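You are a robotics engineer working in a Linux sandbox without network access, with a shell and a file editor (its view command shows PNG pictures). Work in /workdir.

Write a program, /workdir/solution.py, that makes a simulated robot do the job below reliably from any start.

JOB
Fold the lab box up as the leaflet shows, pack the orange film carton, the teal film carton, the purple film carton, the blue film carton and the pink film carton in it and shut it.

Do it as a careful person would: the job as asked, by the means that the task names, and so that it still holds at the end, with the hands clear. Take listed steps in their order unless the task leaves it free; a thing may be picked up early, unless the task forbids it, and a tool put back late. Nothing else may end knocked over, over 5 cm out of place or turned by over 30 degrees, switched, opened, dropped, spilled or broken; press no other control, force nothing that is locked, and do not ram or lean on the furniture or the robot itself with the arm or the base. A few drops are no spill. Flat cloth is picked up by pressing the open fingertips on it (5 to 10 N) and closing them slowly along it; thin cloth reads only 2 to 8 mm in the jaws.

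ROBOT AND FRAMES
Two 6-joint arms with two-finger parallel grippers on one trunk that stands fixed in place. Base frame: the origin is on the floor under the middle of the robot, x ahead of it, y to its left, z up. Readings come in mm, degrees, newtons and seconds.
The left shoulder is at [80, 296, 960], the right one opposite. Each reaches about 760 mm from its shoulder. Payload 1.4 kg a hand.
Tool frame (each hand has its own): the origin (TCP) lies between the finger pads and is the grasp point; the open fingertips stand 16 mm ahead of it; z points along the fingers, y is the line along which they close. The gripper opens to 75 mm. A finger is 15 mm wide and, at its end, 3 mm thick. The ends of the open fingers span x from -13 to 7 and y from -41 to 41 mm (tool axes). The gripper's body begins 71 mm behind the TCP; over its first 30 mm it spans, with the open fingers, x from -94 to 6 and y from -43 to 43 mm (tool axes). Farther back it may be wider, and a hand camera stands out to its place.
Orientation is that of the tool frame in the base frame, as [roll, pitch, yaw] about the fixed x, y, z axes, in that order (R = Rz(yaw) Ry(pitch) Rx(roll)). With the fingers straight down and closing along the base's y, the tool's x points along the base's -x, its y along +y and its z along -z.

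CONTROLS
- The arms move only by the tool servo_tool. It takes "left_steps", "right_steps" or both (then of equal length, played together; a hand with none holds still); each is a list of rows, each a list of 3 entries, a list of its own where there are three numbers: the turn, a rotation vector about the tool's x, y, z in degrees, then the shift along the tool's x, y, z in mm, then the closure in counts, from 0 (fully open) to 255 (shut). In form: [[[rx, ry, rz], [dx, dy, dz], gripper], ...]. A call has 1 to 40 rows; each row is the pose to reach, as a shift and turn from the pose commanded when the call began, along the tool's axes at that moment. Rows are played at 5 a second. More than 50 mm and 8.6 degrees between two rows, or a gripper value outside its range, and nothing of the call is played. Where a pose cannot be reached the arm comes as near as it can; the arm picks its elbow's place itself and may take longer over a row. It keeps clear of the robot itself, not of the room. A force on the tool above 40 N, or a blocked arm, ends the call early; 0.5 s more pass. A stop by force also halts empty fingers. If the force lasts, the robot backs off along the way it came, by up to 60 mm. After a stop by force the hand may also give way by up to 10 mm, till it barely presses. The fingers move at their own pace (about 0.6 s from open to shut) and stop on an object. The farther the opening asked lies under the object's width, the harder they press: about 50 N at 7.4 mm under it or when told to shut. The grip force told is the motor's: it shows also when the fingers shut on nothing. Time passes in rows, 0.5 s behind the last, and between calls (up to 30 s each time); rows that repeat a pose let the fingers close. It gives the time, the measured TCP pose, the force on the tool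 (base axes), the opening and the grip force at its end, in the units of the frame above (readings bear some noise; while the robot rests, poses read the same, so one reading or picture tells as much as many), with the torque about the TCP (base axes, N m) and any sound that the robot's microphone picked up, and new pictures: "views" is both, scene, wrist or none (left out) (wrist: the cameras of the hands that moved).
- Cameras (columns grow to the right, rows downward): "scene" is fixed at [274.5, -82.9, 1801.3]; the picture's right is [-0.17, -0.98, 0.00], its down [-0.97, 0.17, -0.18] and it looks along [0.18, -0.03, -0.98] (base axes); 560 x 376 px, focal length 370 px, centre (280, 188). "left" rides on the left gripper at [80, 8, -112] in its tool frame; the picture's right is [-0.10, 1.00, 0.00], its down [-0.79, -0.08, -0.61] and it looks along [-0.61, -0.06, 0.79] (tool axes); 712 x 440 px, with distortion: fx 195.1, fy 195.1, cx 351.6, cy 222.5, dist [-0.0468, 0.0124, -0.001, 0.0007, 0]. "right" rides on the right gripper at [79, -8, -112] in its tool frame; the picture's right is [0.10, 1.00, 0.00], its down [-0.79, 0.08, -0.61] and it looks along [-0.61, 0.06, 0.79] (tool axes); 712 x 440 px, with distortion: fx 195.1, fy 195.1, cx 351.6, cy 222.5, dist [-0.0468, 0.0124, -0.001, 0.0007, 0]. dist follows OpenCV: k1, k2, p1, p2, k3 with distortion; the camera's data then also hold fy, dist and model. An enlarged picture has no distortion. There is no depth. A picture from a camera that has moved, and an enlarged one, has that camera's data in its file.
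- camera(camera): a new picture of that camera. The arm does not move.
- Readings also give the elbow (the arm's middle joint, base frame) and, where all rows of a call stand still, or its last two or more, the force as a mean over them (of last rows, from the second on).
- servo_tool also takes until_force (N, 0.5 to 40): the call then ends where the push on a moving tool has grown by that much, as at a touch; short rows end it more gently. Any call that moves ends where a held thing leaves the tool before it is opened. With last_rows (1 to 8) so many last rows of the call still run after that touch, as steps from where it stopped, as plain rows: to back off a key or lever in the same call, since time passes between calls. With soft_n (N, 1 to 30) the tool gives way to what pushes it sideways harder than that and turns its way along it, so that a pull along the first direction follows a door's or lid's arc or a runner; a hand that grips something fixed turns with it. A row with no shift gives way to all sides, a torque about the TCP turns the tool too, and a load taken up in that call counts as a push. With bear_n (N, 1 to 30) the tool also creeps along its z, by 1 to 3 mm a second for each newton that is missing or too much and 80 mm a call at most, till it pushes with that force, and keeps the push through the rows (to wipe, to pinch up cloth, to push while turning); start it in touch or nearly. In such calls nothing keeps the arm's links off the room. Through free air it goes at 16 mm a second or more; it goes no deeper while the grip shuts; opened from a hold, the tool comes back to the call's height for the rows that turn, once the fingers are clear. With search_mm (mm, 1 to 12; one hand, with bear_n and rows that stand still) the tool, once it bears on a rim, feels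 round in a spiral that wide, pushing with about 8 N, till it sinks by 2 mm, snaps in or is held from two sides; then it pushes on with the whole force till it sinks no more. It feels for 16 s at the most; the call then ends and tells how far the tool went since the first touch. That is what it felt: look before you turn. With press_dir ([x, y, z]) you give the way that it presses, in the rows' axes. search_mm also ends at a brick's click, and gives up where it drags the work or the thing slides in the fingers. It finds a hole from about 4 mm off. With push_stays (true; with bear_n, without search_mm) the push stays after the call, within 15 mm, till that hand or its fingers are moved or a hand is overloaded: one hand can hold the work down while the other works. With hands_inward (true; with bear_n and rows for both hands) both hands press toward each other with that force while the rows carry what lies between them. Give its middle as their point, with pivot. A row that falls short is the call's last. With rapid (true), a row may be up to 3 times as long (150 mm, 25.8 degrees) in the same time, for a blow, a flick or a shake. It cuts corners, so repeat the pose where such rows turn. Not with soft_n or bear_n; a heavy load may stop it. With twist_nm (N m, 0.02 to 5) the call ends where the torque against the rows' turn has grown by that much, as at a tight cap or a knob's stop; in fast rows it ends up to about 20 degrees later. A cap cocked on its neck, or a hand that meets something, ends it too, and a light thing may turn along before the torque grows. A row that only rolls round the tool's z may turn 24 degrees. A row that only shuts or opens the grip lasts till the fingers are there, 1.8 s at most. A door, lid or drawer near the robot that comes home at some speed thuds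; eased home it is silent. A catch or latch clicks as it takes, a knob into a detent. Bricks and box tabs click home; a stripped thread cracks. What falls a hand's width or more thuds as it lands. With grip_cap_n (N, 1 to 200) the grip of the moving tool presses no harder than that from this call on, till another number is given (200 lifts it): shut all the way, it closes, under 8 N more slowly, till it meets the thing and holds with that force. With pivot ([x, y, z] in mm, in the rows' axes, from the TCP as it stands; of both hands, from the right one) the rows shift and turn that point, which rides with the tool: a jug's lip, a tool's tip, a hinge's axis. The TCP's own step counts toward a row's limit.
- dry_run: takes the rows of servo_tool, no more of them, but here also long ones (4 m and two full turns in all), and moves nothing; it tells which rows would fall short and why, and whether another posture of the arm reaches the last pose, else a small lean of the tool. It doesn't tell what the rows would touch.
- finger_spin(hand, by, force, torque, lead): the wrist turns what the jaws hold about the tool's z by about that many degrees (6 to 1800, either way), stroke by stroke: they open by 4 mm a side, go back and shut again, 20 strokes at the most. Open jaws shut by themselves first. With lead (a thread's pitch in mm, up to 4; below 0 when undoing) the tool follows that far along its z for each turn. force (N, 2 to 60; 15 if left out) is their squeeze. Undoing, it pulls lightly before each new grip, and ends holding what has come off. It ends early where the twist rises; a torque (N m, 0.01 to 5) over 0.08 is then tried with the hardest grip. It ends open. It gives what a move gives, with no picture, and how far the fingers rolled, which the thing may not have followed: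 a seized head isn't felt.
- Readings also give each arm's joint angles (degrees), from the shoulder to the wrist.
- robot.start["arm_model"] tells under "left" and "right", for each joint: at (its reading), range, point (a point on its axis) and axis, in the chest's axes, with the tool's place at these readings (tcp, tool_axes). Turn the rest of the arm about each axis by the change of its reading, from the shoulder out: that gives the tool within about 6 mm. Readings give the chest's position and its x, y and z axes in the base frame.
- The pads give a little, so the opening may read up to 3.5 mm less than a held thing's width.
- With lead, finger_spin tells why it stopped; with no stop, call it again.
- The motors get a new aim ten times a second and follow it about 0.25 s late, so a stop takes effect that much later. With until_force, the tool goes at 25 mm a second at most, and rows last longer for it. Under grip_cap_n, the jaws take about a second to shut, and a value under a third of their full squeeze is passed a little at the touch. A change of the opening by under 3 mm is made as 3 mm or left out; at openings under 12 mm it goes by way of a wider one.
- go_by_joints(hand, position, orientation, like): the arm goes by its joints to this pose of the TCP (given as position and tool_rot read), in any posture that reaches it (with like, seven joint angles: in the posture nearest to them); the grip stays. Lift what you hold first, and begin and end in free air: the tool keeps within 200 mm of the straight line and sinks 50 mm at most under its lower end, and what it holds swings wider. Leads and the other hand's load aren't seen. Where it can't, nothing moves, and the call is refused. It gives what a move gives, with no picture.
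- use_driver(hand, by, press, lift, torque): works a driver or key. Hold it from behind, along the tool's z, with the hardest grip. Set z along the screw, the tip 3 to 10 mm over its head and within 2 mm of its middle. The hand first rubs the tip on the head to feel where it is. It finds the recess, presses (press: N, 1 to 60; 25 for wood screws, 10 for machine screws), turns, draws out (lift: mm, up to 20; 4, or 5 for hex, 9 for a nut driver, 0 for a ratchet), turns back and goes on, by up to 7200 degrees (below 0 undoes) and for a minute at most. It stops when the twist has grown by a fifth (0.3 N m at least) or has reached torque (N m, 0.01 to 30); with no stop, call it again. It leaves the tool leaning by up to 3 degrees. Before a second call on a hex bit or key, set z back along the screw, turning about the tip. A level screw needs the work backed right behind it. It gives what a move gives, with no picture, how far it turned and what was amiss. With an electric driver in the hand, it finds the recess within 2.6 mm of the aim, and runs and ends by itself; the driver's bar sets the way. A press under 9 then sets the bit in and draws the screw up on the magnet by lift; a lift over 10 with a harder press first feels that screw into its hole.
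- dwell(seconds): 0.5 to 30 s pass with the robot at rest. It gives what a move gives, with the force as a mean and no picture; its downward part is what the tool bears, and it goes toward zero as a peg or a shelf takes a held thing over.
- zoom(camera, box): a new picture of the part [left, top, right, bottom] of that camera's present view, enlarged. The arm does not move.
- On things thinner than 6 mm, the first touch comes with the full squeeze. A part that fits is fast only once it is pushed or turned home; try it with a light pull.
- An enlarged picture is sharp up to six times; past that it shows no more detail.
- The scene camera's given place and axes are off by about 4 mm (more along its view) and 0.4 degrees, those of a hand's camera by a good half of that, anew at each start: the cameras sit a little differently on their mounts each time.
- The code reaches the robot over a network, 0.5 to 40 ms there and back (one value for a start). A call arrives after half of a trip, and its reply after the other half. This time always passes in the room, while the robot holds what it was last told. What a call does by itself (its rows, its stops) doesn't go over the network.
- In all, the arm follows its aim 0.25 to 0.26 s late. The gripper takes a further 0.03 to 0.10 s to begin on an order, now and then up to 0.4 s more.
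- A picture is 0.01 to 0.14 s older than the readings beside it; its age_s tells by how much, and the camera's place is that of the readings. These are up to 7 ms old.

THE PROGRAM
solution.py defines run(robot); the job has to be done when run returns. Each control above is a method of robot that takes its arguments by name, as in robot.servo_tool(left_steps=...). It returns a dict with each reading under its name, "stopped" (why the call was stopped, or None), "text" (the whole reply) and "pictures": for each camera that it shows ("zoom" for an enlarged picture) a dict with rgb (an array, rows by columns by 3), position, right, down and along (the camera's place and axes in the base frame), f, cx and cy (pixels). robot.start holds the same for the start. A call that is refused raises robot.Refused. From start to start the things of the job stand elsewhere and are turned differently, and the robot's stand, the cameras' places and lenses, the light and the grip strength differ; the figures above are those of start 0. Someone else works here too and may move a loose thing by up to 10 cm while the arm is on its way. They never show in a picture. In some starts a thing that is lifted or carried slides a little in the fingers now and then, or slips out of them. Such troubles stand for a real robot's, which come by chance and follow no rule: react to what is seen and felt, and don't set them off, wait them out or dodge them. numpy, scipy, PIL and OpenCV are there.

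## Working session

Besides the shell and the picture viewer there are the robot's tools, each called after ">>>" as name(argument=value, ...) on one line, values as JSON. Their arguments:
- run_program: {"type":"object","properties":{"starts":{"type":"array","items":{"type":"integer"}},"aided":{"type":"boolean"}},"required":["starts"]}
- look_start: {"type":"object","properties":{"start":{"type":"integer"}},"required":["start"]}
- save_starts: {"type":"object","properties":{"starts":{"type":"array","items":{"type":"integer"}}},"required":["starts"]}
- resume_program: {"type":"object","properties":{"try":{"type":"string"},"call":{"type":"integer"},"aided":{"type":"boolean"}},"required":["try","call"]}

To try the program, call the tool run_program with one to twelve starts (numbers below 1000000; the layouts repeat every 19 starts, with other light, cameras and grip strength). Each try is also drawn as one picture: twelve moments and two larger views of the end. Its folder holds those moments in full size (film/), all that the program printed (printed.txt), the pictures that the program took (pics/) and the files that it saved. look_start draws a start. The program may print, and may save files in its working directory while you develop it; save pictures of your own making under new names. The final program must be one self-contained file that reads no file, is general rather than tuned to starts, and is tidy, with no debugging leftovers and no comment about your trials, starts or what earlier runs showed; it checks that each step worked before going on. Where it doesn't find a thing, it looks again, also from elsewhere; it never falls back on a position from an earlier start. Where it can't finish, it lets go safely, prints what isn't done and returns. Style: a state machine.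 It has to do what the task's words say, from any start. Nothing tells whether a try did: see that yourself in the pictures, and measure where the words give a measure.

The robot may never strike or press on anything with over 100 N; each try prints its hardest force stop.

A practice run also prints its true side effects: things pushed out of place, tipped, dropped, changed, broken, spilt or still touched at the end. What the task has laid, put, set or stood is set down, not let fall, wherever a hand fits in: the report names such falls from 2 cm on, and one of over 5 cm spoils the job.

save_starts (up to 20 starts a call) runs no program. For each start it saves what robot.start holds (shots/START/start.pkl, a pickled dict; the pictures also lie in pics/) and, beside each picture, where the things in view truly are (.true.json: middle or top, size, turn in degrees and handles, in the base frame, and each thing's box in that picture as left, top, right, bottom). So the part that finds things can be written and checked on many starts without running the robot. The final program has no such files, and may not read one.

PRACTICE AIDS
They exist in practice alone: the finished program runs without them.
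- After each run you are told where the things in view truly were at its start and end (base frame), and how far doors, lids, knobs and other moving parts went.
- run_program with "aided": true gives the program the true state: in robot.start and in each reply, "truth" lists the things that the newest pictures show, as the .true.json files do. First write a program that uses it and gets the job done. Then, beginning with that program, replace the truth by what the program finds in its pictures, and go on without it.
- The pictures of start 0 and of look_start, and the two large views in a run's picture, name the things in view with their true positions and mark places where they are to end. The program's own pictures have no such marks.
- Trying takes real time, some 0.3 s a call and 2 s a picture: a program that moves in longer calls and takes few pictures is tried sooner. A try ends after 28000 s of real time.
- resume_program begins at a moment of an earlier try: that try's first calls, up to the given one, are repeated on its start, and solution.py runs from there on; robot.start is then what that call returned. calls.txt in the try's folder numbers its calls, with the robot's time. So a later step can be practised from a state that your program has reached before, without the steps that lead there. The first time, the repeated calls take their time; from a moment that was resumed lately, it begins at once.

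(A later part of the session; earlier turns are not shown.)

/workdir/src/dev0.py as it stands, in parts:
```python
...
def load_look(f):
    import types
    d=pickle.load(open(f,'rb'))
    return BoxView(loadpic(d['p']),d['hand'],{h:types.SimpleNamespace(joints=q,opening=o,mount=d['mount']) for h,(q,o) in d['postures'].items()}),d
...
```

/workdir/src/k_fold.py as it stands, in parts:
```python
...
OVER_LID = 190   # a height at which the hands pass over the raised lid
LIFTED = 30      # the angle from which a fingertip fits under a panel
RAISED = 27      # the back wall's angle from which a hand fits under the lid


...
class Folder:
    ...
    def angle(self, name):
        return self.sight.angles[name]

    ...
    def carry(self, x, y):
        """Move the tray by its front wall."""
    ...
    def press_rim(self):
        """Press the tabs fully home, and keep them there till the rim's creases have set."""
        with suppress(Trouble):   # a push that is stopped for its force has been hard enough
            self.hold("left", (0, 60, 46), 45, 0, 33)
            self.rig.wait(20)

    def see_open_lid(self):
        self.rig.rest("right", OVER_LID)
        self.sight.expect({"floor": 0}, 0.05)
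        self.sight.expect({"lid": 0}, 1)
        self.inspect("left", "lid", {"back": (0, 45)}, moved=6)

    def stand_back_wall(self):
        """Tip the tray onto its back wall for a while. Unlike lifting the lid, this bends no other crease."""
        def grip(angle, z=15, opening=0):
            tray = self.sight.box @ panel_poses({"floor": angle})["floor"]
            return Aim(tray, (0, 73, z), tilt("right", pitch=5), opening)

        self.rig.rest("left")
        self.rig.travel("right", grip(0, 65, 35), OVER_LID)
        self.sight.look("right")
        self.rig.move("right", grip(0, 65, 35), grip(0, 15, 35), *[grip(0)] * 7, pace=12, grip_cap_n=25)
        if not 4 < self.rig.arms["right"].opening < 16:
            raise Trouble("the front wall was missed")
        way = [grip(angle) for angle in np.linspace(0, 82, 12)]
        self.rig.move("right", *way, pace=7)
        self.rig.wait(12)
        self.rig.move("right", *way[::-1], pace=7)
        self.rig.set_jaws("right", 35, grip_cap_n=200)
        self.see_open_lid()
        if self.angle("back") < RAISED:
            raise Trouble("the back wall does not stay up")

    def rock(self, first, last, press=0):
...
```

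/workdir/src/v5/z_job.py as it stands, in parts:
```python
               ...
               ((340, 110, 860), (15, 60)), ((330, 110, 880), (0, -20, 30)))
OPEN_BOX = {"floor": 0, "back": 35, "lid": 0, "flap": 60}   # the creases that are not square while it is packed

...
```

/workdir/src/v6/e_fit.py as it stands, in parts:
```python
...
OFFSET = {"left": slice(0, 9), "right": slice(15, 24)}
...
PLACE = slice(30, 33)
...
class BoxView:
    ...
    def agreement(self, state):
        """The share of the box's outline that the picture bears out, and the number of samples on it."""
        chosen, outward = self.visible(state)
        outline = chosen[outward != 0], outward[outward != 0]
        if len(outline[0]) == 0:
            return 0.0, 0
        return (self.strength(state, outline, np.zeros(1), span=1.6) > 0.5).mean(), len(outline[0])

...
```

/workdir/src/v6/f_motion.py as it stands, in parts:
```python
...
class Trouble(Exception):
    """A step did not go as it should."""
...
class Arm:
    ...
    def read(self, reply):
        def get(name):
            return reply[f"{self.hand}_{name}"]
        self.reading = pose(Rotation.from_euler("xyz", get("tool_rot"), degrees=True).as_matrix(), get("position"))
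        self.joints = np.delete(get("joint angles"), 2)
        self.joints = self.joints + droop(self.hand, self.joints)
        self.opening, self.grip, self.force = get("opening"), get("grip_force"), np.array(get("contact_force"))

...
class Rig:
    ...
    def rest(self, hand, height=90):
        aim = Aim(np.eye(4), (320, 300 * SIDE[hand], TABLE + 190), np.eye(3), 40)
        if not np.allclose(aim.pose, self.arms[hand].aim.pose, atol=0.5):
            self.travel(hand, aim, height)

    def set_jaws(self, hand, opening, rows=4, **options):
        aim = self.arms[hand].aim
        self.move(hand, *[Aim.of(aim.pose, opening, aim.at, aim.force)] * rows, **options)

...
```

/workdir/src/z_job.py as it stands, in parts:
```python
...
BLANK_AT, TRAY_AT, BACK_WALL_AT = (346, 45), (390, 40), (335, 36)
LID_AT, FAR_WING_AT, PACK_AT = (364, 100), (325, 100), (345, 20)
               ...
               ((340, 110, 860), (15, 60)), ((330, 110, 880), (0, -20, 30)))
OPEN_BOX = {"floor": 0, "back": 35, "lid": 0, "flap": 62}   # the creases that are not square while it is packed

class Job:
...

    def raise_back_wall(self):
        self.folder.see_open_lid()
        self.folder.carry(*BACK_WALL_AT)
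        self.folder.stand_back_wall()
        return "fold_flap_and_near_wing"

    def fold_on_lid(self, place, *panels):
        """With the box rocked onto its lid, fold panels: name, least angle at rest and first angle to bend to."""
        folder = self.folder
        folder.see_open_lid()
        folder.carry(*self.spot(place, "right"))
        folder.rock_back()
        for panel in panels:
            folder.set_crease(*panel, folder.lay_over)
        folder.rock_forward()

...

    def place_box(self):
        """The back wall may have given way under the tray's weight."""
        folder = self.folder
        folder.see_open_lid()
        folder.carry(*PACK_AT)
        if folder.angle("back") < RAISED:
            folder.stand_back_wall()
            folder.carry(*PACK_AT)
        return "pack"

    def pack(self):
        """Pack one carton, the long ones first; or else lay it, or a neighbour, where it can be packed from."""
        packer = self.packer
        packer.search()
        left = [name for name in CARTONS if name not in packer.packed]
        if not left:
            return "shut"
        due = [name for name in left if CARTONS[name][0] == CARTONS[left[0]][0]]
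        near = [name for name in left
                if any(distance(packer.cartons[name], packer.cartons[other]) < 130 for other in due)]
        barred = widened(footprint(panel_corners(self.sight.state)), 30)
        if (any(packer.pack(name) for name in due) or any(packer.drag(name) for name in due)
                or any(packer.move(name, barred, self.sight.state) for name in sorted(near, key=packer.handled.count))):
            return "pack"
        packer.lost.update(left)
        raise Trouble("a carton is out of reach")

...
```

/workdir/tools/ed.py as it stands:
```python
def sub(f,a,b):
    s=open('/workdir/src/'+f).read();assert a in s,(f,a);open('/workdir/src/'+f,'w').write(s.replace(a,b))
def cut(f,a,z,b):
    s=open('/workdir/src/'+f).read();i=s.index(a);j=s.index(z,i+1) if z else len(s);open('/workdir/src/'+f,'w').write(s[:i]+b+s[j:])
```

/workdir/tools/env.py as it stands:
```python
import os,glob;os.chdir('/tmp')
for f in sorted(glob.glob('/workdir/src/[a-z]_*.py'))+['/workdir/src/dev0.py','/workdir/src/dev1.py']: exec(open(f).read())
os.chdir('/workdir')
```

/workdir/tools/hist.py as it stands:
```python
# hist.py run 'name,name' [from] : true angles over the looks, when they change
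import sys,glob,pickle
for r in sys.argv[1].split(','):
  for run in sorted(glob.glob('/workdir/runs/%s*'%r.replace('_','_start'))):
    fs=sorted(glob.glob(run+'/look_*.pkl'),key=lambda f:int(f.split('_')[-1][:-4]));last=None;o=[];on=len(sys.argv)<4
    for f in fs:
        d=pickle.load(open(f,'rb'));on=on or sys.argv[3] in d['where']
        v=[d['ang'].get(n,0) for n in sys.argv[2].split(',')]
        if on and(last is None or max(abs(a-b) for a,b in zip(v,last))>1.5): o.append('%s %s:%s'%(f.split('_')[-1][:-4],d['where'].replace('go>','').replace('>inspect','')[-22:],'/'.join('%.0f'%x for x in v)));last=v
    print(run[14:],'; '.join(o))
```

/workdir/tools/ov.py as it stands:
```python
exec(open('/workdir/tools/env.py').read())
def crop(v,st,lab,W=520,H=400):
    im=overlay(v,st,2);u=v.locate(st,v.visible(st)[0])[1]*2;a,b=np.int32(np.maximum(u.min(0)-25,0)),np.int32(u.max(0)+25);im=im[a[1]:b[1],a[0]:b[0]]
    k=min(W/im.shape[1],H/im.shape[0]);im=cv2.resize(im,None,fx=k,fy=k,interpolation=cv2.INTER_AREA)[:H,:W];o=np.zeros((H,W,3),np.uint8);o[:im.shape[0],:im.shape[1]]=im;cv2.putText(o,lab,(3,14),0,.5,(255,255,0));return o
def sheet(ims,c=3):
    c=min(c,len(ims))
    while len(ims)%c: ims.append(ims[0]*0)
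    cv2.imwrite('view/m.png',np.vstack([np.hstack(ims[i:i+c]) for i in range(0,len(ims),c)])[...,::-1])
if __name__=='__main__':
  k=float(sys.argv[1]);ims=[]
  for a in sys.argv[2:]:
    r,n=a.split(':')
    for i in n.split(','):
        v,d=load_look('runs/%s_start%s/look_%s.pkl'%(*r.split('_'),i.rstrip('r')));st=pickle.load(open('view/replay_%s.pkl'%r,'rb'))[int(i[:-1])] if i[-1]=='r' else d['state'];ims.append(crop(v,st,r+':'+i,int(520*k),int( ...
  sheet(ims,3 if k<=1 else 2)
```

```bash
cd /workdir && cat > /tmp/e.py <<'E'
exec(open('/workdir/tools/ed.py').read())
sub('k_fold.py','''RAISED = 27      # the back wall's angle from which a hand fits under the lid
''','')
sub('k_fold.py','''        self.rig.set_jaws("right", 35, grip_cap_n=200)
        self.see_open_lid()
        if self.angle("back") < RAISED:
            raise Trouble("the back wall does not stay up")
''','''        self.rig.set_jaws("right", 35, grip_cap_n=200)
        self.rig.rest("right", OVER_LID)
''')
sub('k_fold.py','def stand_back_wall','def tip_tray')
sub('z_job.py','"lid": 0, "flap": 62','"lid": 0, "flap": 60')
cut('z_job.py','    def raise_back_wall','    def fold_on_lid','''    def crease_back_wall(self, place):
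        """Each grip on the front wall eases its tabs a little, so they are pressed home again."""
        folder = self.folder
        folder.see_open_lid()
        folder.carry(*place)
        folder.tip_tray()
        folder.press_rim()
        folder.see_open_lid()
        if folder.angle("back") < 25:
            raise Trouble("the back wall does not stay up")

    def raise_back_wall(self):
        self.crease_back_wall(BACK_WALL_AT)
        return "fold_flap_and_near_wing"

''')
cut('z_job.py','    def place_box','    def pack(self)','''    def place_box(self):
        """The back wall has given way under the tray's weight; it has to back the ears up against the cartons."""
        self.crease_back_wall(PACK_AT)
        return "pack"

''')
E
python3 /tmp/e.py; ./mk 'FATAL=False;PICKS=40'
```

```text
(no output)
```

>>> run_program(starts=[282,283,284,285,286,287,288,289], aided=true)

```text
start 282: the program ran to its end; ended at 2078 s after 915 calls; force stops 0; side effects: none; picture: runs/153_start282/film.png
truly, at the start (base frame, mm): lab box middle [308.0, 1.0, 741.0], turned -161.0 degrees; orange film carton middle [442.0, 168.0, 754.0], turned -90.0 degrees; lab box inside top [309.0, -1.0, 743.0], turned -161.0 degrees; teal film carton middle [546.0, 31.0, 754.0], turned -67.0 degrees; purple film carton middle [549.0, -65.0, 754.0], turned 73.0 degrees; blue film carton middle [540.0, -246.0, 758.0], turned 4.0 degrees; pink film carton middle [543.0, -338.0, 758.0], turned 111.0 degrees; lab box front wall middle [275.0, 96.0, 741.0], turned to -0.0 degrees (shut 90.0, open 0.0); lab box wall top middle [266.0, 121.0, 741.0], turned to -0.0 degrees (shut 90.0, open 0.0); lab box inner wall middle [257.0, 147.0, 741.0],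 turned to 0.0 degrees (shut 90.0, open 0.0); lab box left front ear middle [374.0, 132.0, 741.0], turned to -0.0 degrees (shut 90.0, open 0.0); lab box left side middle [408.0, 35.0, 741.0], turned to -0.0 degrees (shut 90.0, open 0.0); lab box right front ear middle [175.0, 62.0, 741.0], turned to -0.0 degrees (shut 90.0, open 0.0); lab box right side middle [209.0, -34.0, 741.0], turned to -0.0 degrees (shut 90.0, open 0.0); lab box back wall middle [342.0, -95.0, 741.0], turned to -0.0 degrees (shut 90.0, open 0.0); lab box left back ear middle [441.0, -59.0, 741.0], turned to 0.0 degrees (shut 90.0, open 0.0)
truly, at the end (base frame, mm): lab box middle [348.0, 27.0, 741.0], turned -180.0 degrees; lab box inside top [348.0, 25.0, 743.0], turned -180.0 degrees; yellow-dotted cap middle [315.0, 375.0, 746.0], turned 90.0 degrees; blue-dotted cap middle [410.0, 375.0, 746.0], turned 90.0 degrees; green-taped lens middle [315.0, 465.0, 773.0], turned -105.0 degrees; white-taped lens middle [415.0, 465.0, 776.0], turned -95.0 degrees; lab box wall top middle [347.0, 100.0, 789.0], turned to 93.3 degrees (shut 90.0, open 0.0); green-dotted cap middle [220.0, 435.0, 746.0], turned 90.0 degrees; lab box front wall middle [347.0, 103.0, 766.0], turned to 89.4 degrees (shut 90.0, open 0.0); lab box inner wall middle [347.0, 96.0, 765.0], turned to 85.8 degrees (shut 90.0, open 0.0); lab box back wall middle [348.0, -51.0, 766.0], turned to 87.6 degrees (shut 90.0, open 0.0); blue-taped lens middle [315.0, 560.0, 769.0], turned -80.0 degrees; grey lens cup middle [220.0, 525.0, 750.0], turned 90.0 degrees; lab box left back ear middle [403.0, -46.0, 766.0], turned to 89.4 degrees (shut 90.0, open 0.0); lab box lid middle [348.0, 20.0, 786.0], turned to 95.1 degrees (shut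 90.0, open 0.0); lab box right side middle [266.0, 26.0, 766.0], turned to 89.8 degrees (shut 90.0, open 0.0)
truly, parts that move: lab box front wall turns from 90 (shut) to 0 (open) degrees: -0 at the start, -0.1 to 90.6 on the way, 89.4 at the end; lab box wall top turns from 90 (shut) to 0 (open) degrees: -0 at the start, -0.2 to 95 on the way, 93.3 at the end; lab box inner wall turns from 90 (shut) to 0 (open) degrees: 0 at the start, 0 to 121 on the way, 85.8 at the end; lab box left front ear turns from 90 (shut) to 0 (open) degrees: -0 at the start, -39.5 to 141.1 on the way, 89.6 at the end; lab box left side turns from 90 (shut) to 0 (open) degrees: -0 at the start, -0 to 149.5 on the way, 89.8 at the end; lab box right front ear turns from 90 (shut) to 0 (open) degrees: -0 at the start, -22.3 to 144 on the way, 89.6 at the end; lab box right side turns from 90 (shut) to 0 (open) degrees: -0 at the start, -0 to 144.1 on the way, 89.8 at the end; lab box back wall turns from 90 (shut) to 0 (open) degrees: -0 at the start, -0.2 to 90.5 on the way, 87.6 at the end
The box is folded, packed and shut.

start 283: the program ran to its end; ended at 2147 s after 947 calls; force stops 0; side effects: none; picture: runs/153_start283/film.png
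truly, at the start (base frame, mm): lab box middle [349.0, 66.0, 741.0], turned -173.0 degrees; orange film carton middle [577.0, 150.0, 754.0], turned -70.0 degrees; lab box inside top [349.0, 64.0, 743.0], turned -173.0 degrees; teal film carton middle [582.0, 30.0, 754.0], turned -99.0 degrees; purple film carton middle [520.0, 49.0, 754.0], turned -84.0 degrees; blue film carton middle [550.0, -120.0, 758.0], turned -85.0 degrees; pink film carton middle [518.0, -232.0, 758.0], turned 179.0 degrees; lab box wall top middle [334.0, 193.0, 741.0], turned to -0.0 degrees (shut 90.0, open 0.0); lab box front wall middle [337.0, 166.0, 741.0], turned to -0.0 degrees (shut 90.0, open 0.0); lab box lid middle [373.0, -129.0, 741.0], turned to 0.0 degrees (shut 90.0, open 0.0); lab box inner wall middle [330.0, 220.0, 741.0], turned to 0.0 degrees (shut 90.0, open 0.0); lab box lid flap middle [384.0, -219.0, 741.0], turned to 0.0 degrees (shut 90.0, open 0.0); lab box right lid wing middle [279.0, -143.0, 741.0], turned to 0.0 degrees (shut 90.0, open 0.0); lab box left front ear middle [441.0, 180.0, 741.0], turned to -0.0 degrees (shut 90.0, open 0.0); lab box left lid wing middle [468.0, -120.0, 741.0], turned to 0.0 degrees (shut 90.0, open 0.0); lab box right front ear middle [232.0, 155.0, 741.0], turned to -0.0 degrees (shut 90.0, open 0.0)
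truly, at the end (base frame, mm): lab box middle [350.0, 18.0, 741.0], turned -179.0 degrees; lab box inside top [350.0, 17.0, 743.0], turned -179.0 degrees; lab box wall top middle [348.0, 92.0, 789.0], turned to 93.4 degrees (shut 90.0, open 0.0); yellow-dotted cap middle [315.0, 475.0, 746.0], turned 90.0 degrees; lab box front wall middle [348.0, 95.0, 766.0], turned to 89.4 degrees (shut 90.0, open 0.0); lab box inner wall middle [349.0, 88.0, 765.0], turned to 85.8 degrees (shut 90.0, open 0.0); blue-dotted cap middle [410.0, 475.0, 746.0], turned 90.0 degrees; lab box back wall middle [352.0, -59.0, 766.0], turned to 87.5 degrees (shut 90.0, open 0.0); green-taped lens middle [315.0, 565.0, 773.0], turned -105.0 degrees; lab box left back ear middle [407.0, -54.0, 766.0], turned to 89.4 degrees (shut 90.0, open 0.0); green-dotted cap middle [220.0, 535.0, 746.0], turned 90.0 degrees; lab box lid middle [350.0, 11.0, 786.0], turned to 94.9 degrees (shut 90.0, open 0.0); lab box right side middle [269.0, 16.0, 766.0], turned to 89.8 degrees (shut 90.0, open 0.0); lab box right lid wing middle [274.0, 11.0, 768.0], turned to 92.6 degrees (shut 90.0, open 0.0); lab box left side middle [432.0, 20.0, 766.0], turned to 89.8 degrees (shut 90.0, open 0.0); white-dotted cap middle [500.0, 610.0, 746.0], turned 90.0 degrees
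truly, parts that move: lab box wall top turns from 90 (shut) to 0 (open) degrees: -0 at the start, -0.4 to 95 on the way, 93.4 at the end; lab box front wall turns from 90 (shut) to 0 (open) degrees: -0 at the start, -0.1 to 90.6 on the way, 89.4 at the end; lab box lid turns from 90 (shut) to 0 (open) degrees: 0 at the start, -0.7 to 94.9 on the way, 94.9 at the end; lab box inner wall turns from 90 (shut) to 0 (open) degrees: 0 at the start, 0 to 128.8 on the way, 85.8 at the end; lab box lid flap turns from 90 (shut) to 0 (open) degrees: 0 at the start, 0 to 107.1 on the way, 84.7 at the end; lab box right lid wing turns from 90 (shut) to 0 (open) degrees: 0 at the start, 0 to 156.1 on the way, 92.6 at the end; lab box left front ear turns from 90 (shut) to 0 (open) degrees: -0 at the start, -28.7 to 140.8 on the way, 89.6 at the end; lab box left lid wing turns from 90 (shut) to 0 (open) degrees: 0 at the start, 0 to 159.3 on the way, 94.4 at the end
The box is folded, packed and shut.

start 284: the program ran to its end; ended at 2109 s after 928 calls; force stops 1, the hardest at 40 N; side effects: none; picture: runs/153_start284/film.png
truly, at the start (base frame, mm): lab box middle [350.0, -60.0, 741.0], turned 163.0 degrees; orange film carton middle [502.0, 275.0, 754.0], turned 11.0 degrees; lab box inside top [349.0, -62.0, 743.0], turned 163.0 degrees; teal film carton middle [492.0, 148.0, 754.0], turned -36.0 degrees; purple film carton middle [585.0, -269.0, 754.0], turned -175.0 degrees; blue film carton middle [547.0, -58.0, 758.0], turned -26.0 degrees; pink film carton middle [540.0, -157.0, 758.0], turned -168.0 degrees; lab box back wall middle [321.0, -156.0, 741.0], turned to -0.0 degrees (shut 90.0, open 0.0); lab box lid middle [293.0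, -248.0, 741.0], turned to -0.0 degrees (shut 90.0, open 0.0); lab box left back ear middle [422.0, -186.0, 741.0], turned to 0.0 degrees (shut 90.0, open 0.0); lab box left lid wing middle [383.0, -278.0, 741.0], turned to 0.0 degrees (shut 90.0, open 0.0); lab box right back ear middle [220.0, -125.0, 741.0], turned to 0.0 degrees (shut 90.0, open 0.0); lab box left side middle [451.0, -91.0, 741.0], turned to 0.0 degrees (shut 90.0, open 0.0); lab box right lid wing middle [201.0, -223.0, 741.0], turned to 0.0 degrees (shut 90.0, open 0.0); green-taped lens middle [315.0, 565.0, 773.0], turned -105.0 degrees; lab box lid flap middle [267.0, -335.0, 741.0], turned to 0.0 degrees (shut 90.0, open 0.0)
truly, at the end (base frame, mm): lab box middle [352.0, 24.0, 741.0], turned -178.0 degrees; lab box inside top [352.0, 22.0, 743.0], turned -178.0 degrees; lab box wall top middle [349.0, 97.0, 789.0], turned to 93.4 degrees (shut 90.0, open 0.0); yellow-dotted cap middle [315.0, 475.0, 746.0], turned 90.0 degrees; lab box front wall middle [349.0, 100.0, 766.0], turned to 89.4 degrees (shut 90.0, open 0.0); blue-dotted cap middle [410.0, 475.0, 746.0], turned 90.0 degrees; lab box inner wall middle [349.0, 93.0, 765.0], turned to 85.8 degrees (shut 90.0, open 0.0); lab box back wall middle [355.0, -54.0, 766.0], turned to 87.5 degrees (shut 90.0, open 0.0); lab box left back ear middle [409.0, -48.0, 766.0], turned to 89.4 degrees (shut 90.0, open 0.0); lab box lid middle [352.0, 17.0, 786.0], turned to 95.1 degrees (shut 90.0, open 0.0); lab box right side middle [270.0, 21.0, 766.0], turned to 89.7 degrees (shut 90.0, open 0.0); lab box right lid wing middle [276.0, 16.0, 768.0], turned to 92.6 degrees (shut 90.0, open 0.0); lab box left side middle [433.0, 27.0, 766.0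], turned to 89.8 degrees (shut 90.0, open 0.0); white-dotted cap middle [500.0, 610.0, 746.0], turned 90.0 degrees
truly, parts that move: lab box back wall turns from 90 (shut) to 0 (open) degrees: -0 at the start, -0.1 to 90.5 on the way, 87.5 at the end; lab box lid turns from 90 (shut) to 0 (open) degrees: -0 at the start, -0.7 to 95.1 on the way, 95.1 at the end; lab box left back ear turns from 90 (shut) to 0 (open) degrees: 0 at the start, -26.3 to 153.8 on the way, 89.4 at the end; lab box left lid wing turns from 90 (shut) to 0 (open) degrees: 0 at the start, 0 to 157.4 on the way, 93.5 at the end; lab box right back ear turns from 90 (shut) to 0 (open) degrees: 0 at the start, -27.4 to 152.4 on the way, 89.4 at the end; lab box left side turns from 90 (shut) to 0 (open) degrees: 0 at the start, 0 to 145.5 on the way, 89.8 at the end; lab box right lid wing turns from 90 (shut) to 0 (open) degrees: 0 at the start, 0 to 155.7 on the way, 92.6 at the end; lab box lid flap turns from 90 (shut) to 0 (open) degrees: 0 at the start, 0 to 102.7 on the way, 84.5 at the end
The box is folded, packed and shut.

start 285: the program ran to its end; ended at 2229 s after 1005 calls; force stops 0; side effects: none; picture: runs/153_start285/film.png
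truly, at the start (base frame, mm): lab box middle [394.0, 88.0, 741.0], turned 159.0 degrees; orange film carton middle [564.0, 309.0, 754.0], turned -103.0 degrees; lab box inside top [393.0, 86.0, 743.0], turned 159.0 degrees; teal film carton middle [631.0, 189.0, 754.0], turned -91.0 degrees; purple film carton middle [604.0, 58.0, 754.0], turned 5.0 degrees; blue film carton middle [562.0, -58.0, 758.0], turned 20.0 degrees; pink film carton middle [727.0, -180.0, 758.0], turned 44.0 degrees; lab box right front ear middle [333.0, 222.0, 741.0], turned to -0.0 degrees (shut 90.0, open 0.0); lab box right side middle [296.0, 126.0, 741.0], turned to -0.0 degrees (shut 90.0, open 0.0); lab box front wall middle [431.0, 182.0, 741.0], turned to -0.0 degrees (shut 90.0, open 0.0); lab box wall top middle [441.0, 207.0, 741.0], turned to -0.0 degrees (shut 90.0, open 0.0); lab box inner wall middle [450.0, 232.0, 741.0], turned to 0.0 degrees (shut 90.0, open 0.0); lab box right lid wing middle [233.0, -63.0, 741.0], turned to 0.0 degrees (shut 90.0, open 0.0); lab box lid middle [323.0, -95.0, 741.0], turned to -0.0 degrees (shut 90.0, open 0.0); lab box right back ear middle [259.0, 33.0, 741.0], turned to 0.0 degrees (shut 90.0, open 0.0); lab box lid flap middle [290.0, -180.0, 741.0], turned to 0.0 degrees (shut 90.0, open 0.0)
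truly, at the end (base frame, mm): lab box middle [349.0, 24.0, 741.0], turned -178.0 degrees; lab box inside top [349.0, 22.0, 743.0], turned -178.0 degrees; lab box wall top middle [346.0, 97.0, 789.0], turned to 93.5 degrees (shut 90.0, open 0.0); lab box front wall middle [346.0, 101.0, 766.0], turned to 89.4 degrees (shut 90.0, open 0.0); lab box inner wall middle [346.0, 93.0, 765.0], turned to 85.7 degrees (shut 90.0, open 0.0); lab box lid flap middle [347.0, 89.0, 763.0], turned to 84.6 degrees (shut 90.0, open 0.0); lab box back wall middle [352.0, -54.0, 766.0], turned to 87.5 degrees (shut 90.0, open 0.0); yellow-dotted cap middle [415.0, 525.0, 746.0], turned 90.0 degrees; lab box left back ear middle [406.0, -48.0, 766.0], turned to 89.4 degrees (shut 90.0, open 0.0); lab box lid middle [349.0, 17.0, 786.0], turned to 95.1 degrees (shut 90.0, open 0.0); lab box right side middle [267.0, 21.0, 766.0], turned to 89.8 degrees (shut 90.0, open 0.0); lab box right lid wing middle [273.0, 16.0, 768.0], turned to 92.6 degrees (shut 90.0, open 0.0); green-dotted cap middle [320.0, 585.0, 746.0], turned 90.0 degrees; lab box left side middle [431.0, 27.0, 766.0], turned to 89.8 degrees (shut 90.0, open 0.0); lab box left lid wing middle [425.0, 22.0, 768.0], turned to 93.6 degrees (shut 90.0, open 0.0); blue-dotted cap middle [510.0, 525.0, 746.0], turned 90.0 degrees
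truly, parts that move: lab box right front ear turns from 90 (shut) to 0 (open) degrees: -0 at the start, -27.9 to 146.7 on the way, 89.6 at the end; lab box right side turns from 90 (shut) to 0 (open) degrees: -0 at the start, -0 to 146.5 on the way, 89.8 at the end; lab box front wall turns from 90 (shut) to 0 (open) degrees: -0 at the start, -0.1 to 90.6 on the way, 89.4 at the end; lab box wall top turns from 90 (shut) to 0 (open) degrees: -0 at the start, -0.4 to 98.3 on the way, 93.5 at the end; lab box inner wall turns from 90 (shut) to 0 (open) degrees: 0 at the start, 0 to 110.9 on the way, 85.7 at the end; lab box right lid wing turns from 90 (shut) to 0 (open) degrees: 0 at the start, 0 to 156.5 on the way, 92.6 at the end; lab box lid turns from 90 (shut) to 0 (open) degrees: -0 at the start, -0.5 to 95.1 on the way, 95.1 at the end; lab box right back ear turns from 90 (shut) to 0 (open) degrees: 0 at the start, -27.9 to 153 on the way, 89.4 at the end
The box is folded, packed and shut.

start 286: the program ran to its end; ended at 2164 s after 963 calls; force stops 0; side effects: none; picture: runs/153_start286/film.png
truly, at the start (base frame, mm): lab box middle [362.0, -31.0, 741.0], turned 170.0 degrees; orange film carton middle [397.0, 204.0, 754.0], turned -136.0 degrees; lab box inside top [362.0, -33.0, 743.0], turned 170.0 degrees; teal film carton middle [584.0, 69.0, 754.0], turned 102.0 degrees; purple film carton middle [585.0, -30.0, 754.0], turned -62.0 degrees; blue film carton middle [531.0, -116.0, 758.0], turned -18.0 degrees; pink film carton middle [530.0, -267.0, 758.0], turned 175.0 degrees; green-dotted cap middle [270.0, 485.0, 746.0], turned 90.0 degrees; green-taped lens middle [365.0, 515.0, 773.0], turned -105.0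 degrees; yellow-dotted cap middle [365.0, 425.0, 746.0], turned 90.0 degrees; lab box right lid wing middle [234.0, -211.0, 741.0], turned to 0.0 degrees (shut 90.0, open 0.0); lab box lid middle [328.0, -225.0, 741.0], turned to 0.0 degrees (shut 90.0, open 0.0); lab box back wall middle [345.0, -131.0, 741.0], turned to -0.0 degrees (shut 90.0, open 0.0); lab box right back ear middle [241.0, -112.0, 741.0], turned to 0.0 degrees (shut 90.0, open 0.0); grey lens cup middle [270.0, 575.0, 750.0], turned 90.0 degrees; blue-taped lens middle [365.0, 610.0, 769.0], turned -80.0 degrees
truly, at the end (base frame, mm): lab box middle [345.0, 27.0, 741.0], turned -179.0 degrees; lab box inside top [345.0, 26.0, 743.0], turned -179.0 degrees; yellow-dotted cap middle [365.0, 425.0, 746.0], turned 90.0 degrees; lab box wall top middle [344.0, 101.0, 789.0], turned to 93.2 degrees (shut 90.0, open 0.0); lab box front wall middle [344.0, 104.0, 766.0], turned to 89.4 degrees (shut 90.0, open 0.0); lab box inner wall middle [344.0, 97.0, 765.0], turned to 85.9 degrees (shut 90.0, open 0.0); blue-dotted cap middle [460.0, 425.0, 746.0], turned 90.0 degrees; lab box lid flap middle [344.0, 93.0, 763.0], turned to 84.5 degrees (shut 90.0, open 0.0); green-taped lens middle [365.0, 515.0, 773.0], turned -105.0 degrees; white-taped lens middle [465.0, 515.0, 776.0], turned -95.0 degrees; lab box back wall middle [346.0, -50.0, 766.0], turned to 87.5 degrees (shut 90.0, open 0.0); lab box lid middle [345.0, 20.0, 786.0], turned to 95.1 degrees (shut 90.0, open 0.0); lab box left back ear middle [401.0, -46.0, 766.0], turned to 89.4 degrees (shut 90.0, open 0.0); lab box right side middle [264.0, 27.0, 766.0], turned to 89.7 degrees (shut 90.0, open 0.0); lab box right lid wing middle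 [269.0, 22.0, 768.0], turned to 91.0 degrees (shut 90.0, open 0.0); grey lens cup middle [270.0, 575.0, 750.0], turned 90.0 degrees
truly, parts that move: lab box right lid wing turns from 90 (shut) to 0 (open) degrees: 0 at the start, 0 to 153.6 on the way, 91 at the end; lab box lid turns from 90 (shut) to 0 (open) degrees: 0 at the start, -0.8 to 95.1 on the way, 95.1 at the end; lab box back wall turns from 90 (shut) to 0 (open) degrees: -0 at the start, -0.1 to 90.5 on the way, 87.5 at the end; lab box right back ear turns from 90 (shut) to 0 (open) degrees: 0 at the start, -23.8 to 153.9 on the way, 89.4 at the end; lab box lid flap turns from 90 (shut) to 0 (open) degrees: 0 at the start, 0 to 105.8 on the way, 84.5 at the end; lab box left lid wing turns from 90 (shut) to 0 (open) degrees: 0 at the start, 0 to 153.4 on the way, 90.8 at the end; lab box wall top turns from 90 (shut) to 0 (open) degrees: -0 at the start, -0.5 to 94.7 on the way, 93.2 at the end; lab box front wall turns from 90 (shut) to 0 (open) degrees: -0 at the start, -0.1 to 90.6 on the way, 89.4 at the end
The box is folded, packed and shut.

start 287: the program ran to its end; ended at 2240 s after 988 calls; force stops 1, the hardest at 40 N; side effects: none; picture: runs/153_start287/film.png
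truly, at the start (base frame, mm): lab box middle [422.0, -67.0, 741.0], turned 167.0 degrees; orange film carton middle [570.0, 229.0, 754.0], turned -51.0 degrees; lab box inside top [422.0, -68.0, 743.0], turned 167.0 degrees; teal film carton middle [655.0, 147.0, 754.0], turned 85.0 degrees; purple film carton middle [631.0, 19.0, 754.0], turned 16.0 degrees; blue film carton middle [611.0, -170.0, 758.0], turned -50.0 degrees; pink film carton middle [720.0, -283.0, 758.0], turned -173.0 degrees; green-dotted cap middle [320.0, 485.0, 746.0], turned 90.0 degrees; green-taped lens middle [415.0, 515.0, 773.0], turned -105.0 degrees; grey lens cup middle [320.0, 575.0, 750.0], turned 90.0 degrees; lab box lid flap middle [358.0, -347.0, 741.0], turned to 0.0 degrees (shut 90.0, open 0.0); yellow-dotted cap middle [415.0, 425.0, 746.0], turned 90.0 degrees; blue-taped lens middle [415.0, 610.0, 769.0], turned -80.0 degrees; lab box right lid wing middle [285.0, -240.0, 741.0], turned to 0.0 degrees (shut 90.0, open 0.0); white-taped lens middle [515.0, 515.0, 776.0], turned -95.0 degrees; lab box lid middle [379.0, -258.0, 741.0], turned to 0.0 degrees (shut 90.0, open 0.0)
truly, at the end (base frame, mm): lab box middle [353.0, 20.0, 741.0], turned -177.0 degrees; lab box inside top [353.0, 19.0, 743.0], turned -177.0 degrees; yellow-dotted cap middle [415.0, 425.0, 746.0], turned 90.0 degrees; lab box wall top middle [349.0, 94.0, 789.0], turned to 93.1 degrees (shut 90.0, open 0.0); lab box front wall middle [349.0, 97.0, 766.0], turned to 89.4 degrees (shut 90.0, open 0.0); lab box inner wall middle [349.0, 90.0, 765.0], turned to 86.1 degrees (shut 90.0, open 0.0); lab box lid flap middle [350.0, 85.0, 763.0], turned to 84.5 degrees (shut 90.0, open 0.0); green-taped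 lens middle [415.0, 515.0, 773.0], turned -105.0 degrees; blue-dotted cap middle [510.0, 425.0, 746.0], turned 90.0 degrees; lab box back wall middle [356.0, -57.0, 766.0], turned to 87.5 degrees (shut 90.0, open 0.0); lab box left back ear middle [410.0, -51.0, 765.0], turned to 89.4 degrees (shut 90.0, open 0.0); lab box lid middle [353.0, 13.0, 786.0], turned to 95.1 degrees (shut 90.0, open 0.0); white-taped lens middle [515.0, 515.0, 776.0], turned -95.0 degrees; lab box right side middle [271.0, 16.0, 766.0], turned to 89.8 degrees (shut 90.0, open 0.0); lab box right lid wing middle [276.0, 12.0, 768.0], turned to 90.5 degrees (shut 90.0, open 0.0); lab box left side middle [434.0, 24.0, 766.0], turned to 90.3 degrees (shut 90.0, open 0.0)
truly, parts that move: lab box lid flap turns from 90 (shut) to 0 (open) degrees: 0 at the start, 0 to 105.3 on the way, 84.5 at the end; lab box right lid wing turns from 90 (shut) to 0 (open) degrees: 0 at the start, 0 to 153.4 on the way, 90.5 at the end; lab box lid turns from 90 (shut) to 0 (open) degrees: 0 at the start, -0.6 to 95.1 on the way, 95.1 at the end; lab box right front ear turns from 90 (shut) to 0 (open) degrees: -0 at the start, -25.3 to 145.6 on the way, 89.6 at the end; lab box inner wall turns from 90 (shut) to 0 (open) degrees: 0 at the start, 0 to 138.9 on the way, 86.1 at the end; lab box right back ear turns from 90 (shut) to 0 (open) degrees: 0 at the start, -25.3 to 150.1 on the way, 89.4 at the end; lab box back wall turns from 90 (shut) to 0 (open) degrees: -0 at the start, -0.1 to 90.5 on the way, 87.5 at the end; lab box left lid wing turns from 90 (shut) to 0 (open) degrees: 0 at the start, 0 to 157.4 on the way, 92.9 at the end
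The box is folded, packed and shut.

start 288: the program ran to its end; ended at 2206 s after 993 calls; force stops 2, the hardest at 40 N; side effects: none; picture: runs/153_start288/film.png
truly, at the start (base frame, mm): lab box middle [376.0, -61.0, 741.0], turned 152.0 degrees; orange film carton middle [604.0, 84.0, 754.0], turned 18.0 degrees; lab box inside top [376.0, -63.0, 743.0], turned 152.0 degrees; teal film carton middle [483.0, 251.0, 754.0], turned 126.0 degrees; purple film carton middle [548.0, -154.0, 754.0], turned 103.0 degrees; blue film carton middle [507.0, -279.0, 758.0], turned -109.0 degrees; pink film carton middle [624.0, -52.0, 758.0], turned 89.0 degrees; lab box right front ear middle [331.0, 79.0, 741.0], turned to -0.0 degrees (shut 90.0, open 0.0); lab box right side middle [283.0, -12.0, 741.0], turned to 0.0 degrees (shut 90.0, open 0.0); lab box wall top middle [436.0, 52.0, 741.0], turned to -0.0 degrees (shut 90.0, open 0.0); lab box inner wall middle [449.0, 76.0, 741.0], turned to 0.0 degrees (shut 90.0, open 0.0); lab box front wall middle [423.0, 28.0, 741.0], turned to -0.0 degrees (shut 90.0, open 0.0); lab box lid flap middle [243.0, -315.0, 741.0], turned to 0.0 degrees (shut 90.0, open 0.0); lab box right back ear middle [236.0, -101.0, 741.0], turned to 0.0 degrees (shut 90.0, open 0.0); lab box left front ear middle [517.0, -20.0, 741.0], turned to -0.0 degrees (shut 90.0, open 0.0); lab box back wall middle [329.0, -150.0, 741.0], turned to -0.0 degrees (shut 90.0, open 0.0)
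truly, at the end (base frame, mm): lab box middle [339.0, 18.0, 741.0], turned -179.0 degrees; lab box inside top [339.0, 16.0, 743.0], turned -179.0 degrees; yellow-dotted cap middle [365.0, 425.0, 746.0], turned 90.0 degrees; lab box wall top middle [337.0, 91.0, 789.0], turned to 93.4 degrees (shut 90.0, open 0.0); blue-dotted cap middle [460.0, 425.0, 746.0], turned 90.0 degrees; lab box front wall middle [337.0, 95.0, 766.0], turned to 89.4 degrees (shut 90.0, open 0.0); lab box right front ear middle [285.0, 90.0, 766.0], turned to 89.6 degrees (shut 90.0, open 0.0); lab box inner wall middle [337.0, 88.0, 765.0], turned to 85.7 degrees (shut 90.0, open 0.0); lab box back wall middle [341.0, -60.0, 766.0], turned to 87.5 degrees (shut 90.0, open 0.0); white-taped lens middle [465.0, 515.0, 776.0], turned -95.0 degrees; lab box left back ear middle [395.0, -54.0, 766.0], turned to 89.4 degrees (shut 90.0, open 0.0); lab box lid middle [339.0, 11.0, 786.0], turned to 95.1 degrees (shut 90.0, open 0.0); lab box right side middle [257.0, 16.0, 766.0], turned to 89.7 degrees (shut 90.0, open 0.0); lab box right lid wing middle [262.0, 11.0, 768.0], turned to 91.0 degrees (shut 90.0, open 0.0); lab box left side middle [421.0, 20.0, 766.0], turned to 89.8 degrees (shut 90.0, open 0.0); white-dotted cap middle [550.0, 560.0, 746.0], turned 90.0 degrees
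truly, parts that move: lab box right front ear turns from 90 (shut) to 0 (open) degrees: -0 at the start, -27.9 to 148.4 on the way, 89.6 at the end; lab box right side turns from 90 (shut) to 0 (open) degrees: 0 at the start, 0 to 146.5 on the way, 89.7 at the end; lab box wall top turns from 90 (shut) to 0 (open) degrees: -0 at the start, -0.1 to 97.1 on the way, 93.4 at the end; lab box inner wall turns from 90 (shut) to 0 (open) degrees: 0 at the start, 0 to 110.6 on the way, 85.7 at the end; lab box front wall turns from 90 (shut) to 0 (open) degrees: -0 at the start, -0.1 to 90.5 on the way, 89.4 at the end; lab box lid flap turns from 90 (shut) to 0 (open) degrees: 0 at the start, 0 to 107.6 on the way, 84.5 at the end; lab box right back ear turns from 90 (shut) to 0 (open) degrees: 0 at the start, -27.9 to 154.3 on the way, 89.4 at the end; lab box left front ear turns from 90 (shut) to 0 (open) degrees: -0 at the start, -30.1 to 142.9 on the way, 89.6 at the end
The box is folded, packed and shut.

start 289: the program ran to its end; ended at 2231 s after 1001 calls; force stops 1, the hardest at 40 N; side effects: none; picture: runs/153_start289/film.png
truly, at the start (base frame, mm): lab box middle [332.0, 152.0, 741.0], turned -179.0 degrees; orange film carton middle [531.0, 88.0, 754.0], turned 21.0 degrees; lab box inside top [332.0, 151.0, 743.0], turned -179.0 degrees; teal film carton middle [627.0, 211.0, 754.0], turned -11.0 degrees; purple film carton middle [522.0, 15.0, 754.0], turned -11.0 degrees; blue film carton middle [504.0, -87.0, 758.0], turned -10.0 degrees; pink film carton middle [524.0, -215.0, 758.0], turned 40.0 degrees; lab box right side middle [226.0, 151.0, 741.0], turned to -0.0 degrees (shut 90.0, open 0.0); lab box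 front wall middle [330.0, 253.0, 741.0], turned to -0.0 degrees (shut 90.0, open 0.0); lab box right front ear middle [225.0, 254.0, 741.0], turned to -0.0 degrees (shut 90.0, open 0.0); lab box wall top middle [330.0, 281.0, 741.0], turned to -0.0 degrees (shut 90.0, open 0.0); lab box back wall middle [333.0, 52.0, 741.0], turned to -0.0 degrees (shut 90.0, open 0.0); lab box right back ear middle [228.0, 51.0, 741.0], turned to 0.0 degrees (shut 90.0, open 0.0); lab box inner wall middle [330.0, 308.0, 741.0], turned to 0.0 degrees (shut 90.0, open 0.0); lab box left side middle [437.0, 154.0, 741.0], turned to -0.0 degrees (shut 90.0, open 0.0); lab box left front ear middle [436.0, 256.0, 741.0], turned to -0.0 degrees (shut 90.0, open 0.0)
truly, at the end (base frame, mm): lab box middle [343.0, 17.0, 741.0], turned -179.0 degrees; lab box inside top [343.0, 15.0, 743.0], turned -179.0 degrees; lab box wall top middle [342.0, 90.0, 789.0], turned to 93.5 degrees (shut 90.0, open 0.0); lab box front wall middle [342.0, 94.0, 766.0], turned to 89.4 degrees (shut 90.0, open 0.0); blue-dotted cap middle [410.0, 475.0, 746.0], turned 90.0 degrees; lab box inner wall middle [342.0, 87.0, 765.0], turned to 85.6 degrees (shut 90.0, open 0.0); lab box back wall middle [345.0, -61.0, 766.0], turned to 87.6 degrees (shut 90.0, open 0.0); lab box left back ear middle [399.0, -56.0, 766.0], turned to 89.4 degrees (shut 90.0, open 0.0); lab box lid middle [344.0, 10.0, 786.0], turned to 95.1 degrees (shut 90.0, open 0.0); lab box right side middle [262.0, 16.0, 766.0], turned to 89.7 degrees (shut 90.0, open 0.0); lab box right lid wing middle [267.0, 11.0, 768.0], turned to 91.3 degrees (shut 90.0, open 0.0); lab box left side middle [425.0, 18.0, 766.0], turned to 89.7 degrees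 (shut 90.0, open 0.0); white-dotted cap middle [500.0, 610.0, 746.0], turned 90.0 degrees
truly, parts that move: lab box right side turns from 90 (shut) to 0 (open) degrees: -0 at the start, -0 to 145.7 on the way, 89.7 at the end; lab box front wall turns from 90 (shut) to 0 (open) degrees: -0 at the start, -0.1 to 90.6 on the way, 89.4 at the end; lab box right front ear turns from 90 (shut) to 0 (open) degrees: -0 at the start, -26.8 to 143.8 on the way, 89.6 at the end; lab box wall top turns from 90 (shut) to 0 (open) degrees: -0 at the start, -0.4 to 95 on the way, 93.5 at the end; lab box back wall turns from 90 (shut) to 0 (open) degrees: -0 at the start, -0.7 to 90.5 on the way, 87.6 at the end; lab box right back ear turns from 90 (shut) to 0 (open) degrees: 0 at the start, -26.8 to 154.2 on the way, 89.4 at the end; lab box inner wall turns from 90 (shut) to 0 (open) degrees: 0 at the start, 0 to 125.4 on the way, 85.6 at the end; lab box left side turns from 90 (shut) to 0 (open) degrees: -0 at the start, -0 to 146.8 on the way, 89.7 at the end
The box is folded, packed and shut.
```

```bash
cd /workdir; ./sm; python3 tools/hist.py 153 'back' lift_edges | sed -E 's/ [a-z_>]+:/:/g'; python3 tools/hist.py 153 'rim' lift_edges | sed -E 's/[0-9]+ [a-z_>]+://g'
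```

```text
153_282 #clear@66 pickx3 #place@133 #sides@144 #ears@288 #roll@345 LEFT:roll_front click,click:clasp #seat@401 #square@412 #lift@437 #raise@610 #flap@648 #far@687 #place@718 #pack@754 pickx5 #shut@875 #check@906 END@915 lid95 rim93
153_283 #clear@66 pickx5 #place@168 #sides@179 ~NS #ears@320 ~NSx2 #roll@388 LEFT:roll_front click,click:clasp #seat@444 #square@455 #lift@480 #raise@640 NO #flap@678 #far@717 #place@748 #pack@784 pickx6 no #shut@905 ~lid #check@938 END@947 lid95 rim93
153_284 #clear@66 pickx4 #place@146 #sides@169 F40:stroke TROUBLE@172( stroke) #ears@311 #roll@371 click,click:clasp #seat@426 #square@437 #lift@462 #raise@621 #flap@659 #far@698 #place@729 #pack@765 pickx5 #shut@888 #check@919 END@928 lid95 rim93
153_285 #clear@66 pickx4 putT drag #place@166 #sides@188 #ears@334 #roll@394 click,click:clasp #seat@462 #square@473 #lift@498 #raise@665 NO #flap@703 #far@742 #place@773 #pack@809 pickx2 LEFT:pick TROUBLE@840( pick) pickx4 #shut@965 #check@996 END@1005 lid95 rim94
153_286 #clear@66 pickx5 #place@180 #sides@202 ~FS #ears@343 #roll@403 LEFT:clasp click,click:clasp #seat@466 #square@477 #lift@502 #raise@663 NO #flap@701 #far@740 #place@771 #pack@807 pickx5 #shut@925 #check@954 END@963 lid95 rim93
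153_287 #clear@66 pickx5 dragx3 #place@205 #clear@210 #place@210 #sides@233 F40:stroke #ears@375 #roll@435 click,click:clasp #seat@493 #square@504 #lift@529 #raise@688 #flap@726 #far@765 #place@796 #pack@832 pickx5 #shut@946 ~lid #check@979 END@988 lid95 rim93
153_288 #clear@66 pickx4 #place@151 #sides@174 F40:strokex2 #ears@320 #roll@380 LEFT:roll_front click,click:clasp #seat@449 #square@460 #lift@485 #raise@653 #flap@691 #far@730 #place@761 #pack@797 pickx4 LEFT:pick TROUBLE@878( pick) pickx2 #shut@955 #check@984 END@993 lid95 rim93
153_289 #clear@66 pickx5 #place@176 #sides@199 F40:stroke #ears@329 #roll@389 LEFT:roll_front click,click:clasp #seat@446 #square@457 #lift@482 #raise@670 TROUBLE@692(the front wall was missed tip_tray) NO #flap@734 #far@773 #place@804 #pack@840 pickx5 #shut@961 #check@992 END@1001 lid95 rim94
153_start282 443:-0; 641:78; 668:31; 747:80; 768:35; 891:90; 899:87
153_start283 486:-0; 671:79; 698:32; 751:34; 777:79; 798:35; 921:90; 929:86
153_start284 468:-0; 652:78; 679:30; 758:79; 779:35; 904:90; 912:86
153_start285 504:-0; 696:78; 723:32; 776:34; 802:79; 821:35; 981:90; 989:86
153_start286 508:-0; 694:79; 721:31; 800:80; 821:35; 941:90; 949:86
153_start287 535:-0; 719:79; 746:32; 825:80; 844:34; 962:90; 970:86
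153_start288 491:-0; 684:78; 711:31; 790:79; 809:34; 971:90; 979:86
153_start289 488:-0; 727:78; 754:32; 807:30; 833:78; 854:35; 977:90; 985:86
153_start282 94; 92; 90; 86; 94; 92; 90; 88; 86; 94
153_start283 92; 90; 88; 86; 83; 94; 91; 90; 88; 85; 94
153_start284 92; 90; 86; 82; 94; 92; 90; 88; 86; 94
153_start285 95; 93; 90; 88; 94; 90; 88; 95
153_start286 89; 87; 85; 83; 81; 91; 88; 86; 84; 81; 93
153_start287 94; 92; 89; 87; 84; 94; 91; 89; 86; 84; 93
153_start288 95; 93; 91; 88; 94; 92; 89; 94
153_start289 91; 89; 87; 85; 82; 80; 92; 90; 88; 86; 84; 94
```

```bash
cd /workdir; for s in 283 285 286 289; do echo == $s; awk '/# raise_back_wall/{p=1} /# fold_flap/{p=0} p' runs/153_start$s/log.txt | cut -c1-150; done; for s in 283 287; do echo == $s; awk '/# shut/{p=1} p' runs/153_start$s/log.txt | cut -c1-120; done; grep -h TIGHT runs/153*/log.txt | sed -E 's/TIGHT [0-9]+//; s/: -?[0-9]+//g' | sort | uniq -c
```

```text
== 283
# raise_back_wall 640 t=1452
  look 645 l  1.00 168 [ 2 -4  0] back 1/?
  look 671 l NO 0.54 209 
  look 678 l  1.00 153  back 35/?
== 285
# raise_back_wall 665 t=1490
  look 670 l  1.00 158 [ 2 -4 -1] back 1/?
  look 696 l NO 0.54 205 
  look 703 l  1.00 153 [ 1 -4  0] back 36/?
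== 286
# raise_back_wall 663 t=1482
  look 668 l  1.00 165  back 1/?
  look 694 l NO 0.54 205 
  look 701 l  1.00 153  back 35/?
== 289
# raise_back_wall 670 t=1490
  look 675 l  1.00 163 [ 3 -5  0] back 1/?
TROUBLE 692 the front wall was missed raise_back_wall>crease_back_wall>tip_tray
  look 701 l  0.83 171 [ 5 -3  0] back 1/?
  look 727 l NO 0.54 207 [ 2 -4 -1]
  look 734 l  0.75 155 [ 7 -4  0] back 36/?
== 283
# shut 905 t=2042
  look 921 l  1.00 158  lid 59/57 flap 65/?
  look 923 l  0.96 142  lid 68/66 flap 68/63
  look 925 l  0.96 147  lid 65/64 flap 68/63
  look 929 l  0.85 80  lid 67/83 flap 100/101
  look 931 l  0.86 90 [ 4 -3 -1] lid 87/85 flap 107/100
  look 933 l  1.00 113  lid 84/85 flap 73/92
  look 935 l  1.00 120  lid 83/85 flap 76/91
# check_lid 938 t=2129
  look 943 l  1.00 124  back 85/? lid 98/95 flap 55/85
  look 944 l  1.00 124  lid 95/95 flap 65/85
END 947 t=2146 rim 93 front 89 lid 95 inner 86 flap 85 NW 93 FFE 90 FW 94 NFE 90 back 88 NBE 89 NS 90 FS 90 FBE 89
== 287
# shut 946 t=2134
  look 962 l  1.00 160 [ 5 -2  0] lid 60/58 flap 61/?
  look 964 l  0.95 146 [ 5 -2  0] lid 66/65 flap 64/62
  look 966 l  0.96 150 [ 5 -2  0] lid 65/64 flap 68/62
  look 970 l  0.75 93  lid 67/83 flap 101/99
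  look 972 l  0.82 93 [ 4 -3 -1] lid 87/84 flap 110/105
  look 974 l  1.00 113  lid 84/85 flap 73/92
  look 976 l  1.00 120  lid 84/85 flap 77/92
# check_lid 979 t=2223
  look 984 l  1.00 126  back 84/? lid 99/95 flap 55/84
  look 985 l  1.00 137  lid 96/95 flap 65/84
END 988 t=2240 flap 84 NW 90 lid 95 NFE 90 inner 86 NBE 89 back 88 FW 93 rim 93 front 89 NS 90 FFE 90 FS 90 FBE 89
      1    {'joint'} clear_space>lay_down>travel
      3    {'joint'} clear_space>pick
      1    {'joint'} pack>pack>pick>approach>travel
      1    {'joint'} pack>pack>pick>settle
```

```bash
cd /workdir && sed -n 684,700p runs/153_start289/calls.txt | cut -c1-200; ls runs/153_start289/look_6[89]* runs/153_start289/look_7[0-3]*; python3 - <<'E'
exec(open('/workdir/tools/env.py').read())
for n in (686,691,701,704,715,727,734):
    try: v,d=load_look('runs/153_start289/look_%d.pkl'%n)
    except Exception as e: continue
    t=d['things']['lab box'];print(n,d['hand'],d['state'][PLACE],t['centre'],t['yaw'],t['tilt'],v.agreement(d['state']),[round(o,1) for q,o in d['postures'].values()],d['state'][OFFSET[d['hand']]])
j,s,tag=pickle.load(open(sorted(glob.glob('runs/153_start289/st_69*.pkl'))[0],'rb'));print(glob.glob('runs/153_start289/st_69*.pkl'))
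E
python3 tools/ov.py 0.9 153_289:686,691,701
```

```text
684 1517.6 s servo_tool
685 1518.4 s go_by_joints
686 1518.4 s camera
687 1521.0 s servo_tool
688 1521.8 s go_by_joints
689 1527.5 s servo_tool
690 1528.3 s go_by_joints
691 1528.3 s camera
692 1532.1 s servo_tool
693 1534.0 s servo_tool
694 1535.1 s servo_tool
695 1536.3 s go_by_joints
696 1537.7 s servo_tool
697 1542.8 s servo_tool
698 1543.6 s go_by_joints
699 1546.9 s servo_tool
700 1547.6 s go_by_joints
runs/153_start289/look_686.pkl
runs/153_start289/look_691.pkl
runs/153_start289/look_701.pkl
runs/153_start289/look_704.pkl
runs/153_start289/look_712.pkl
runs/153_start289/look_717.pkl
runs/153_start289/look_727.pkl
runs/153_start289/look_734.pkl
runs/153_start289/look_737.pkl
686 left [337.3  36.8  -0.1] [336.0, 39.0, 742.0] -180.0 0 (np.float64(0.9957081545064378), 233) [0.0, 40.0] [ 0.2 -1.2  0.8  1.9  2.4  2.1 13.9 -4.7 -1. ]
691 right [337.6  32.8  -0. ] [336.0, 39.0, 742.0] -180.0 0 (np.float64(0.7808219178082192), 146) [40.0, 35.0] [ 0.2 -1.4  0.8  3.6 -1.   1.7 20.9 -4.5 -4.4]
701 left [329.7  23.9  -9.2] [325.0, 28.0, 742.0] 171.0 0 (np.float64(0.8304093567251462), 171) [0.0, 39.5] [ 0.2 -1.2  0.8  1.9  2.5  2.1 14.  -5.  -0.9]
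704 left [330.9  25.  -10.1] [325.0, 28.0, 742.0] 171.0 0 (np.float64(0.9098712446351931), 233) [0.0, 39.5] [ 0.2 -1.2  0.9  1.9  2.4  2.1 14.2 -5.1 -1. ]
727 left [328.   31.   -2.5] [326.0, 35.0, 741.0] 178.0 0 (np.float64(0.5410628019323671), 207) [0.0, 40.0] [ 0.2 -1.2  0.9  1.9  2.4  2.1 14.2 -5.2 -1. ]
734 left [332.8  30.3  -2.5] [326.0, 35.0, 741.0] 178.0 0 (np.float64(0.7548387096774194), 155) [0.0, 40.0] [ 0.2 -1.2  0.9  1.9  2.4  2.1 14.1 -5.2 -0.9]
['runs/153_start289/st_698.pkl']
```

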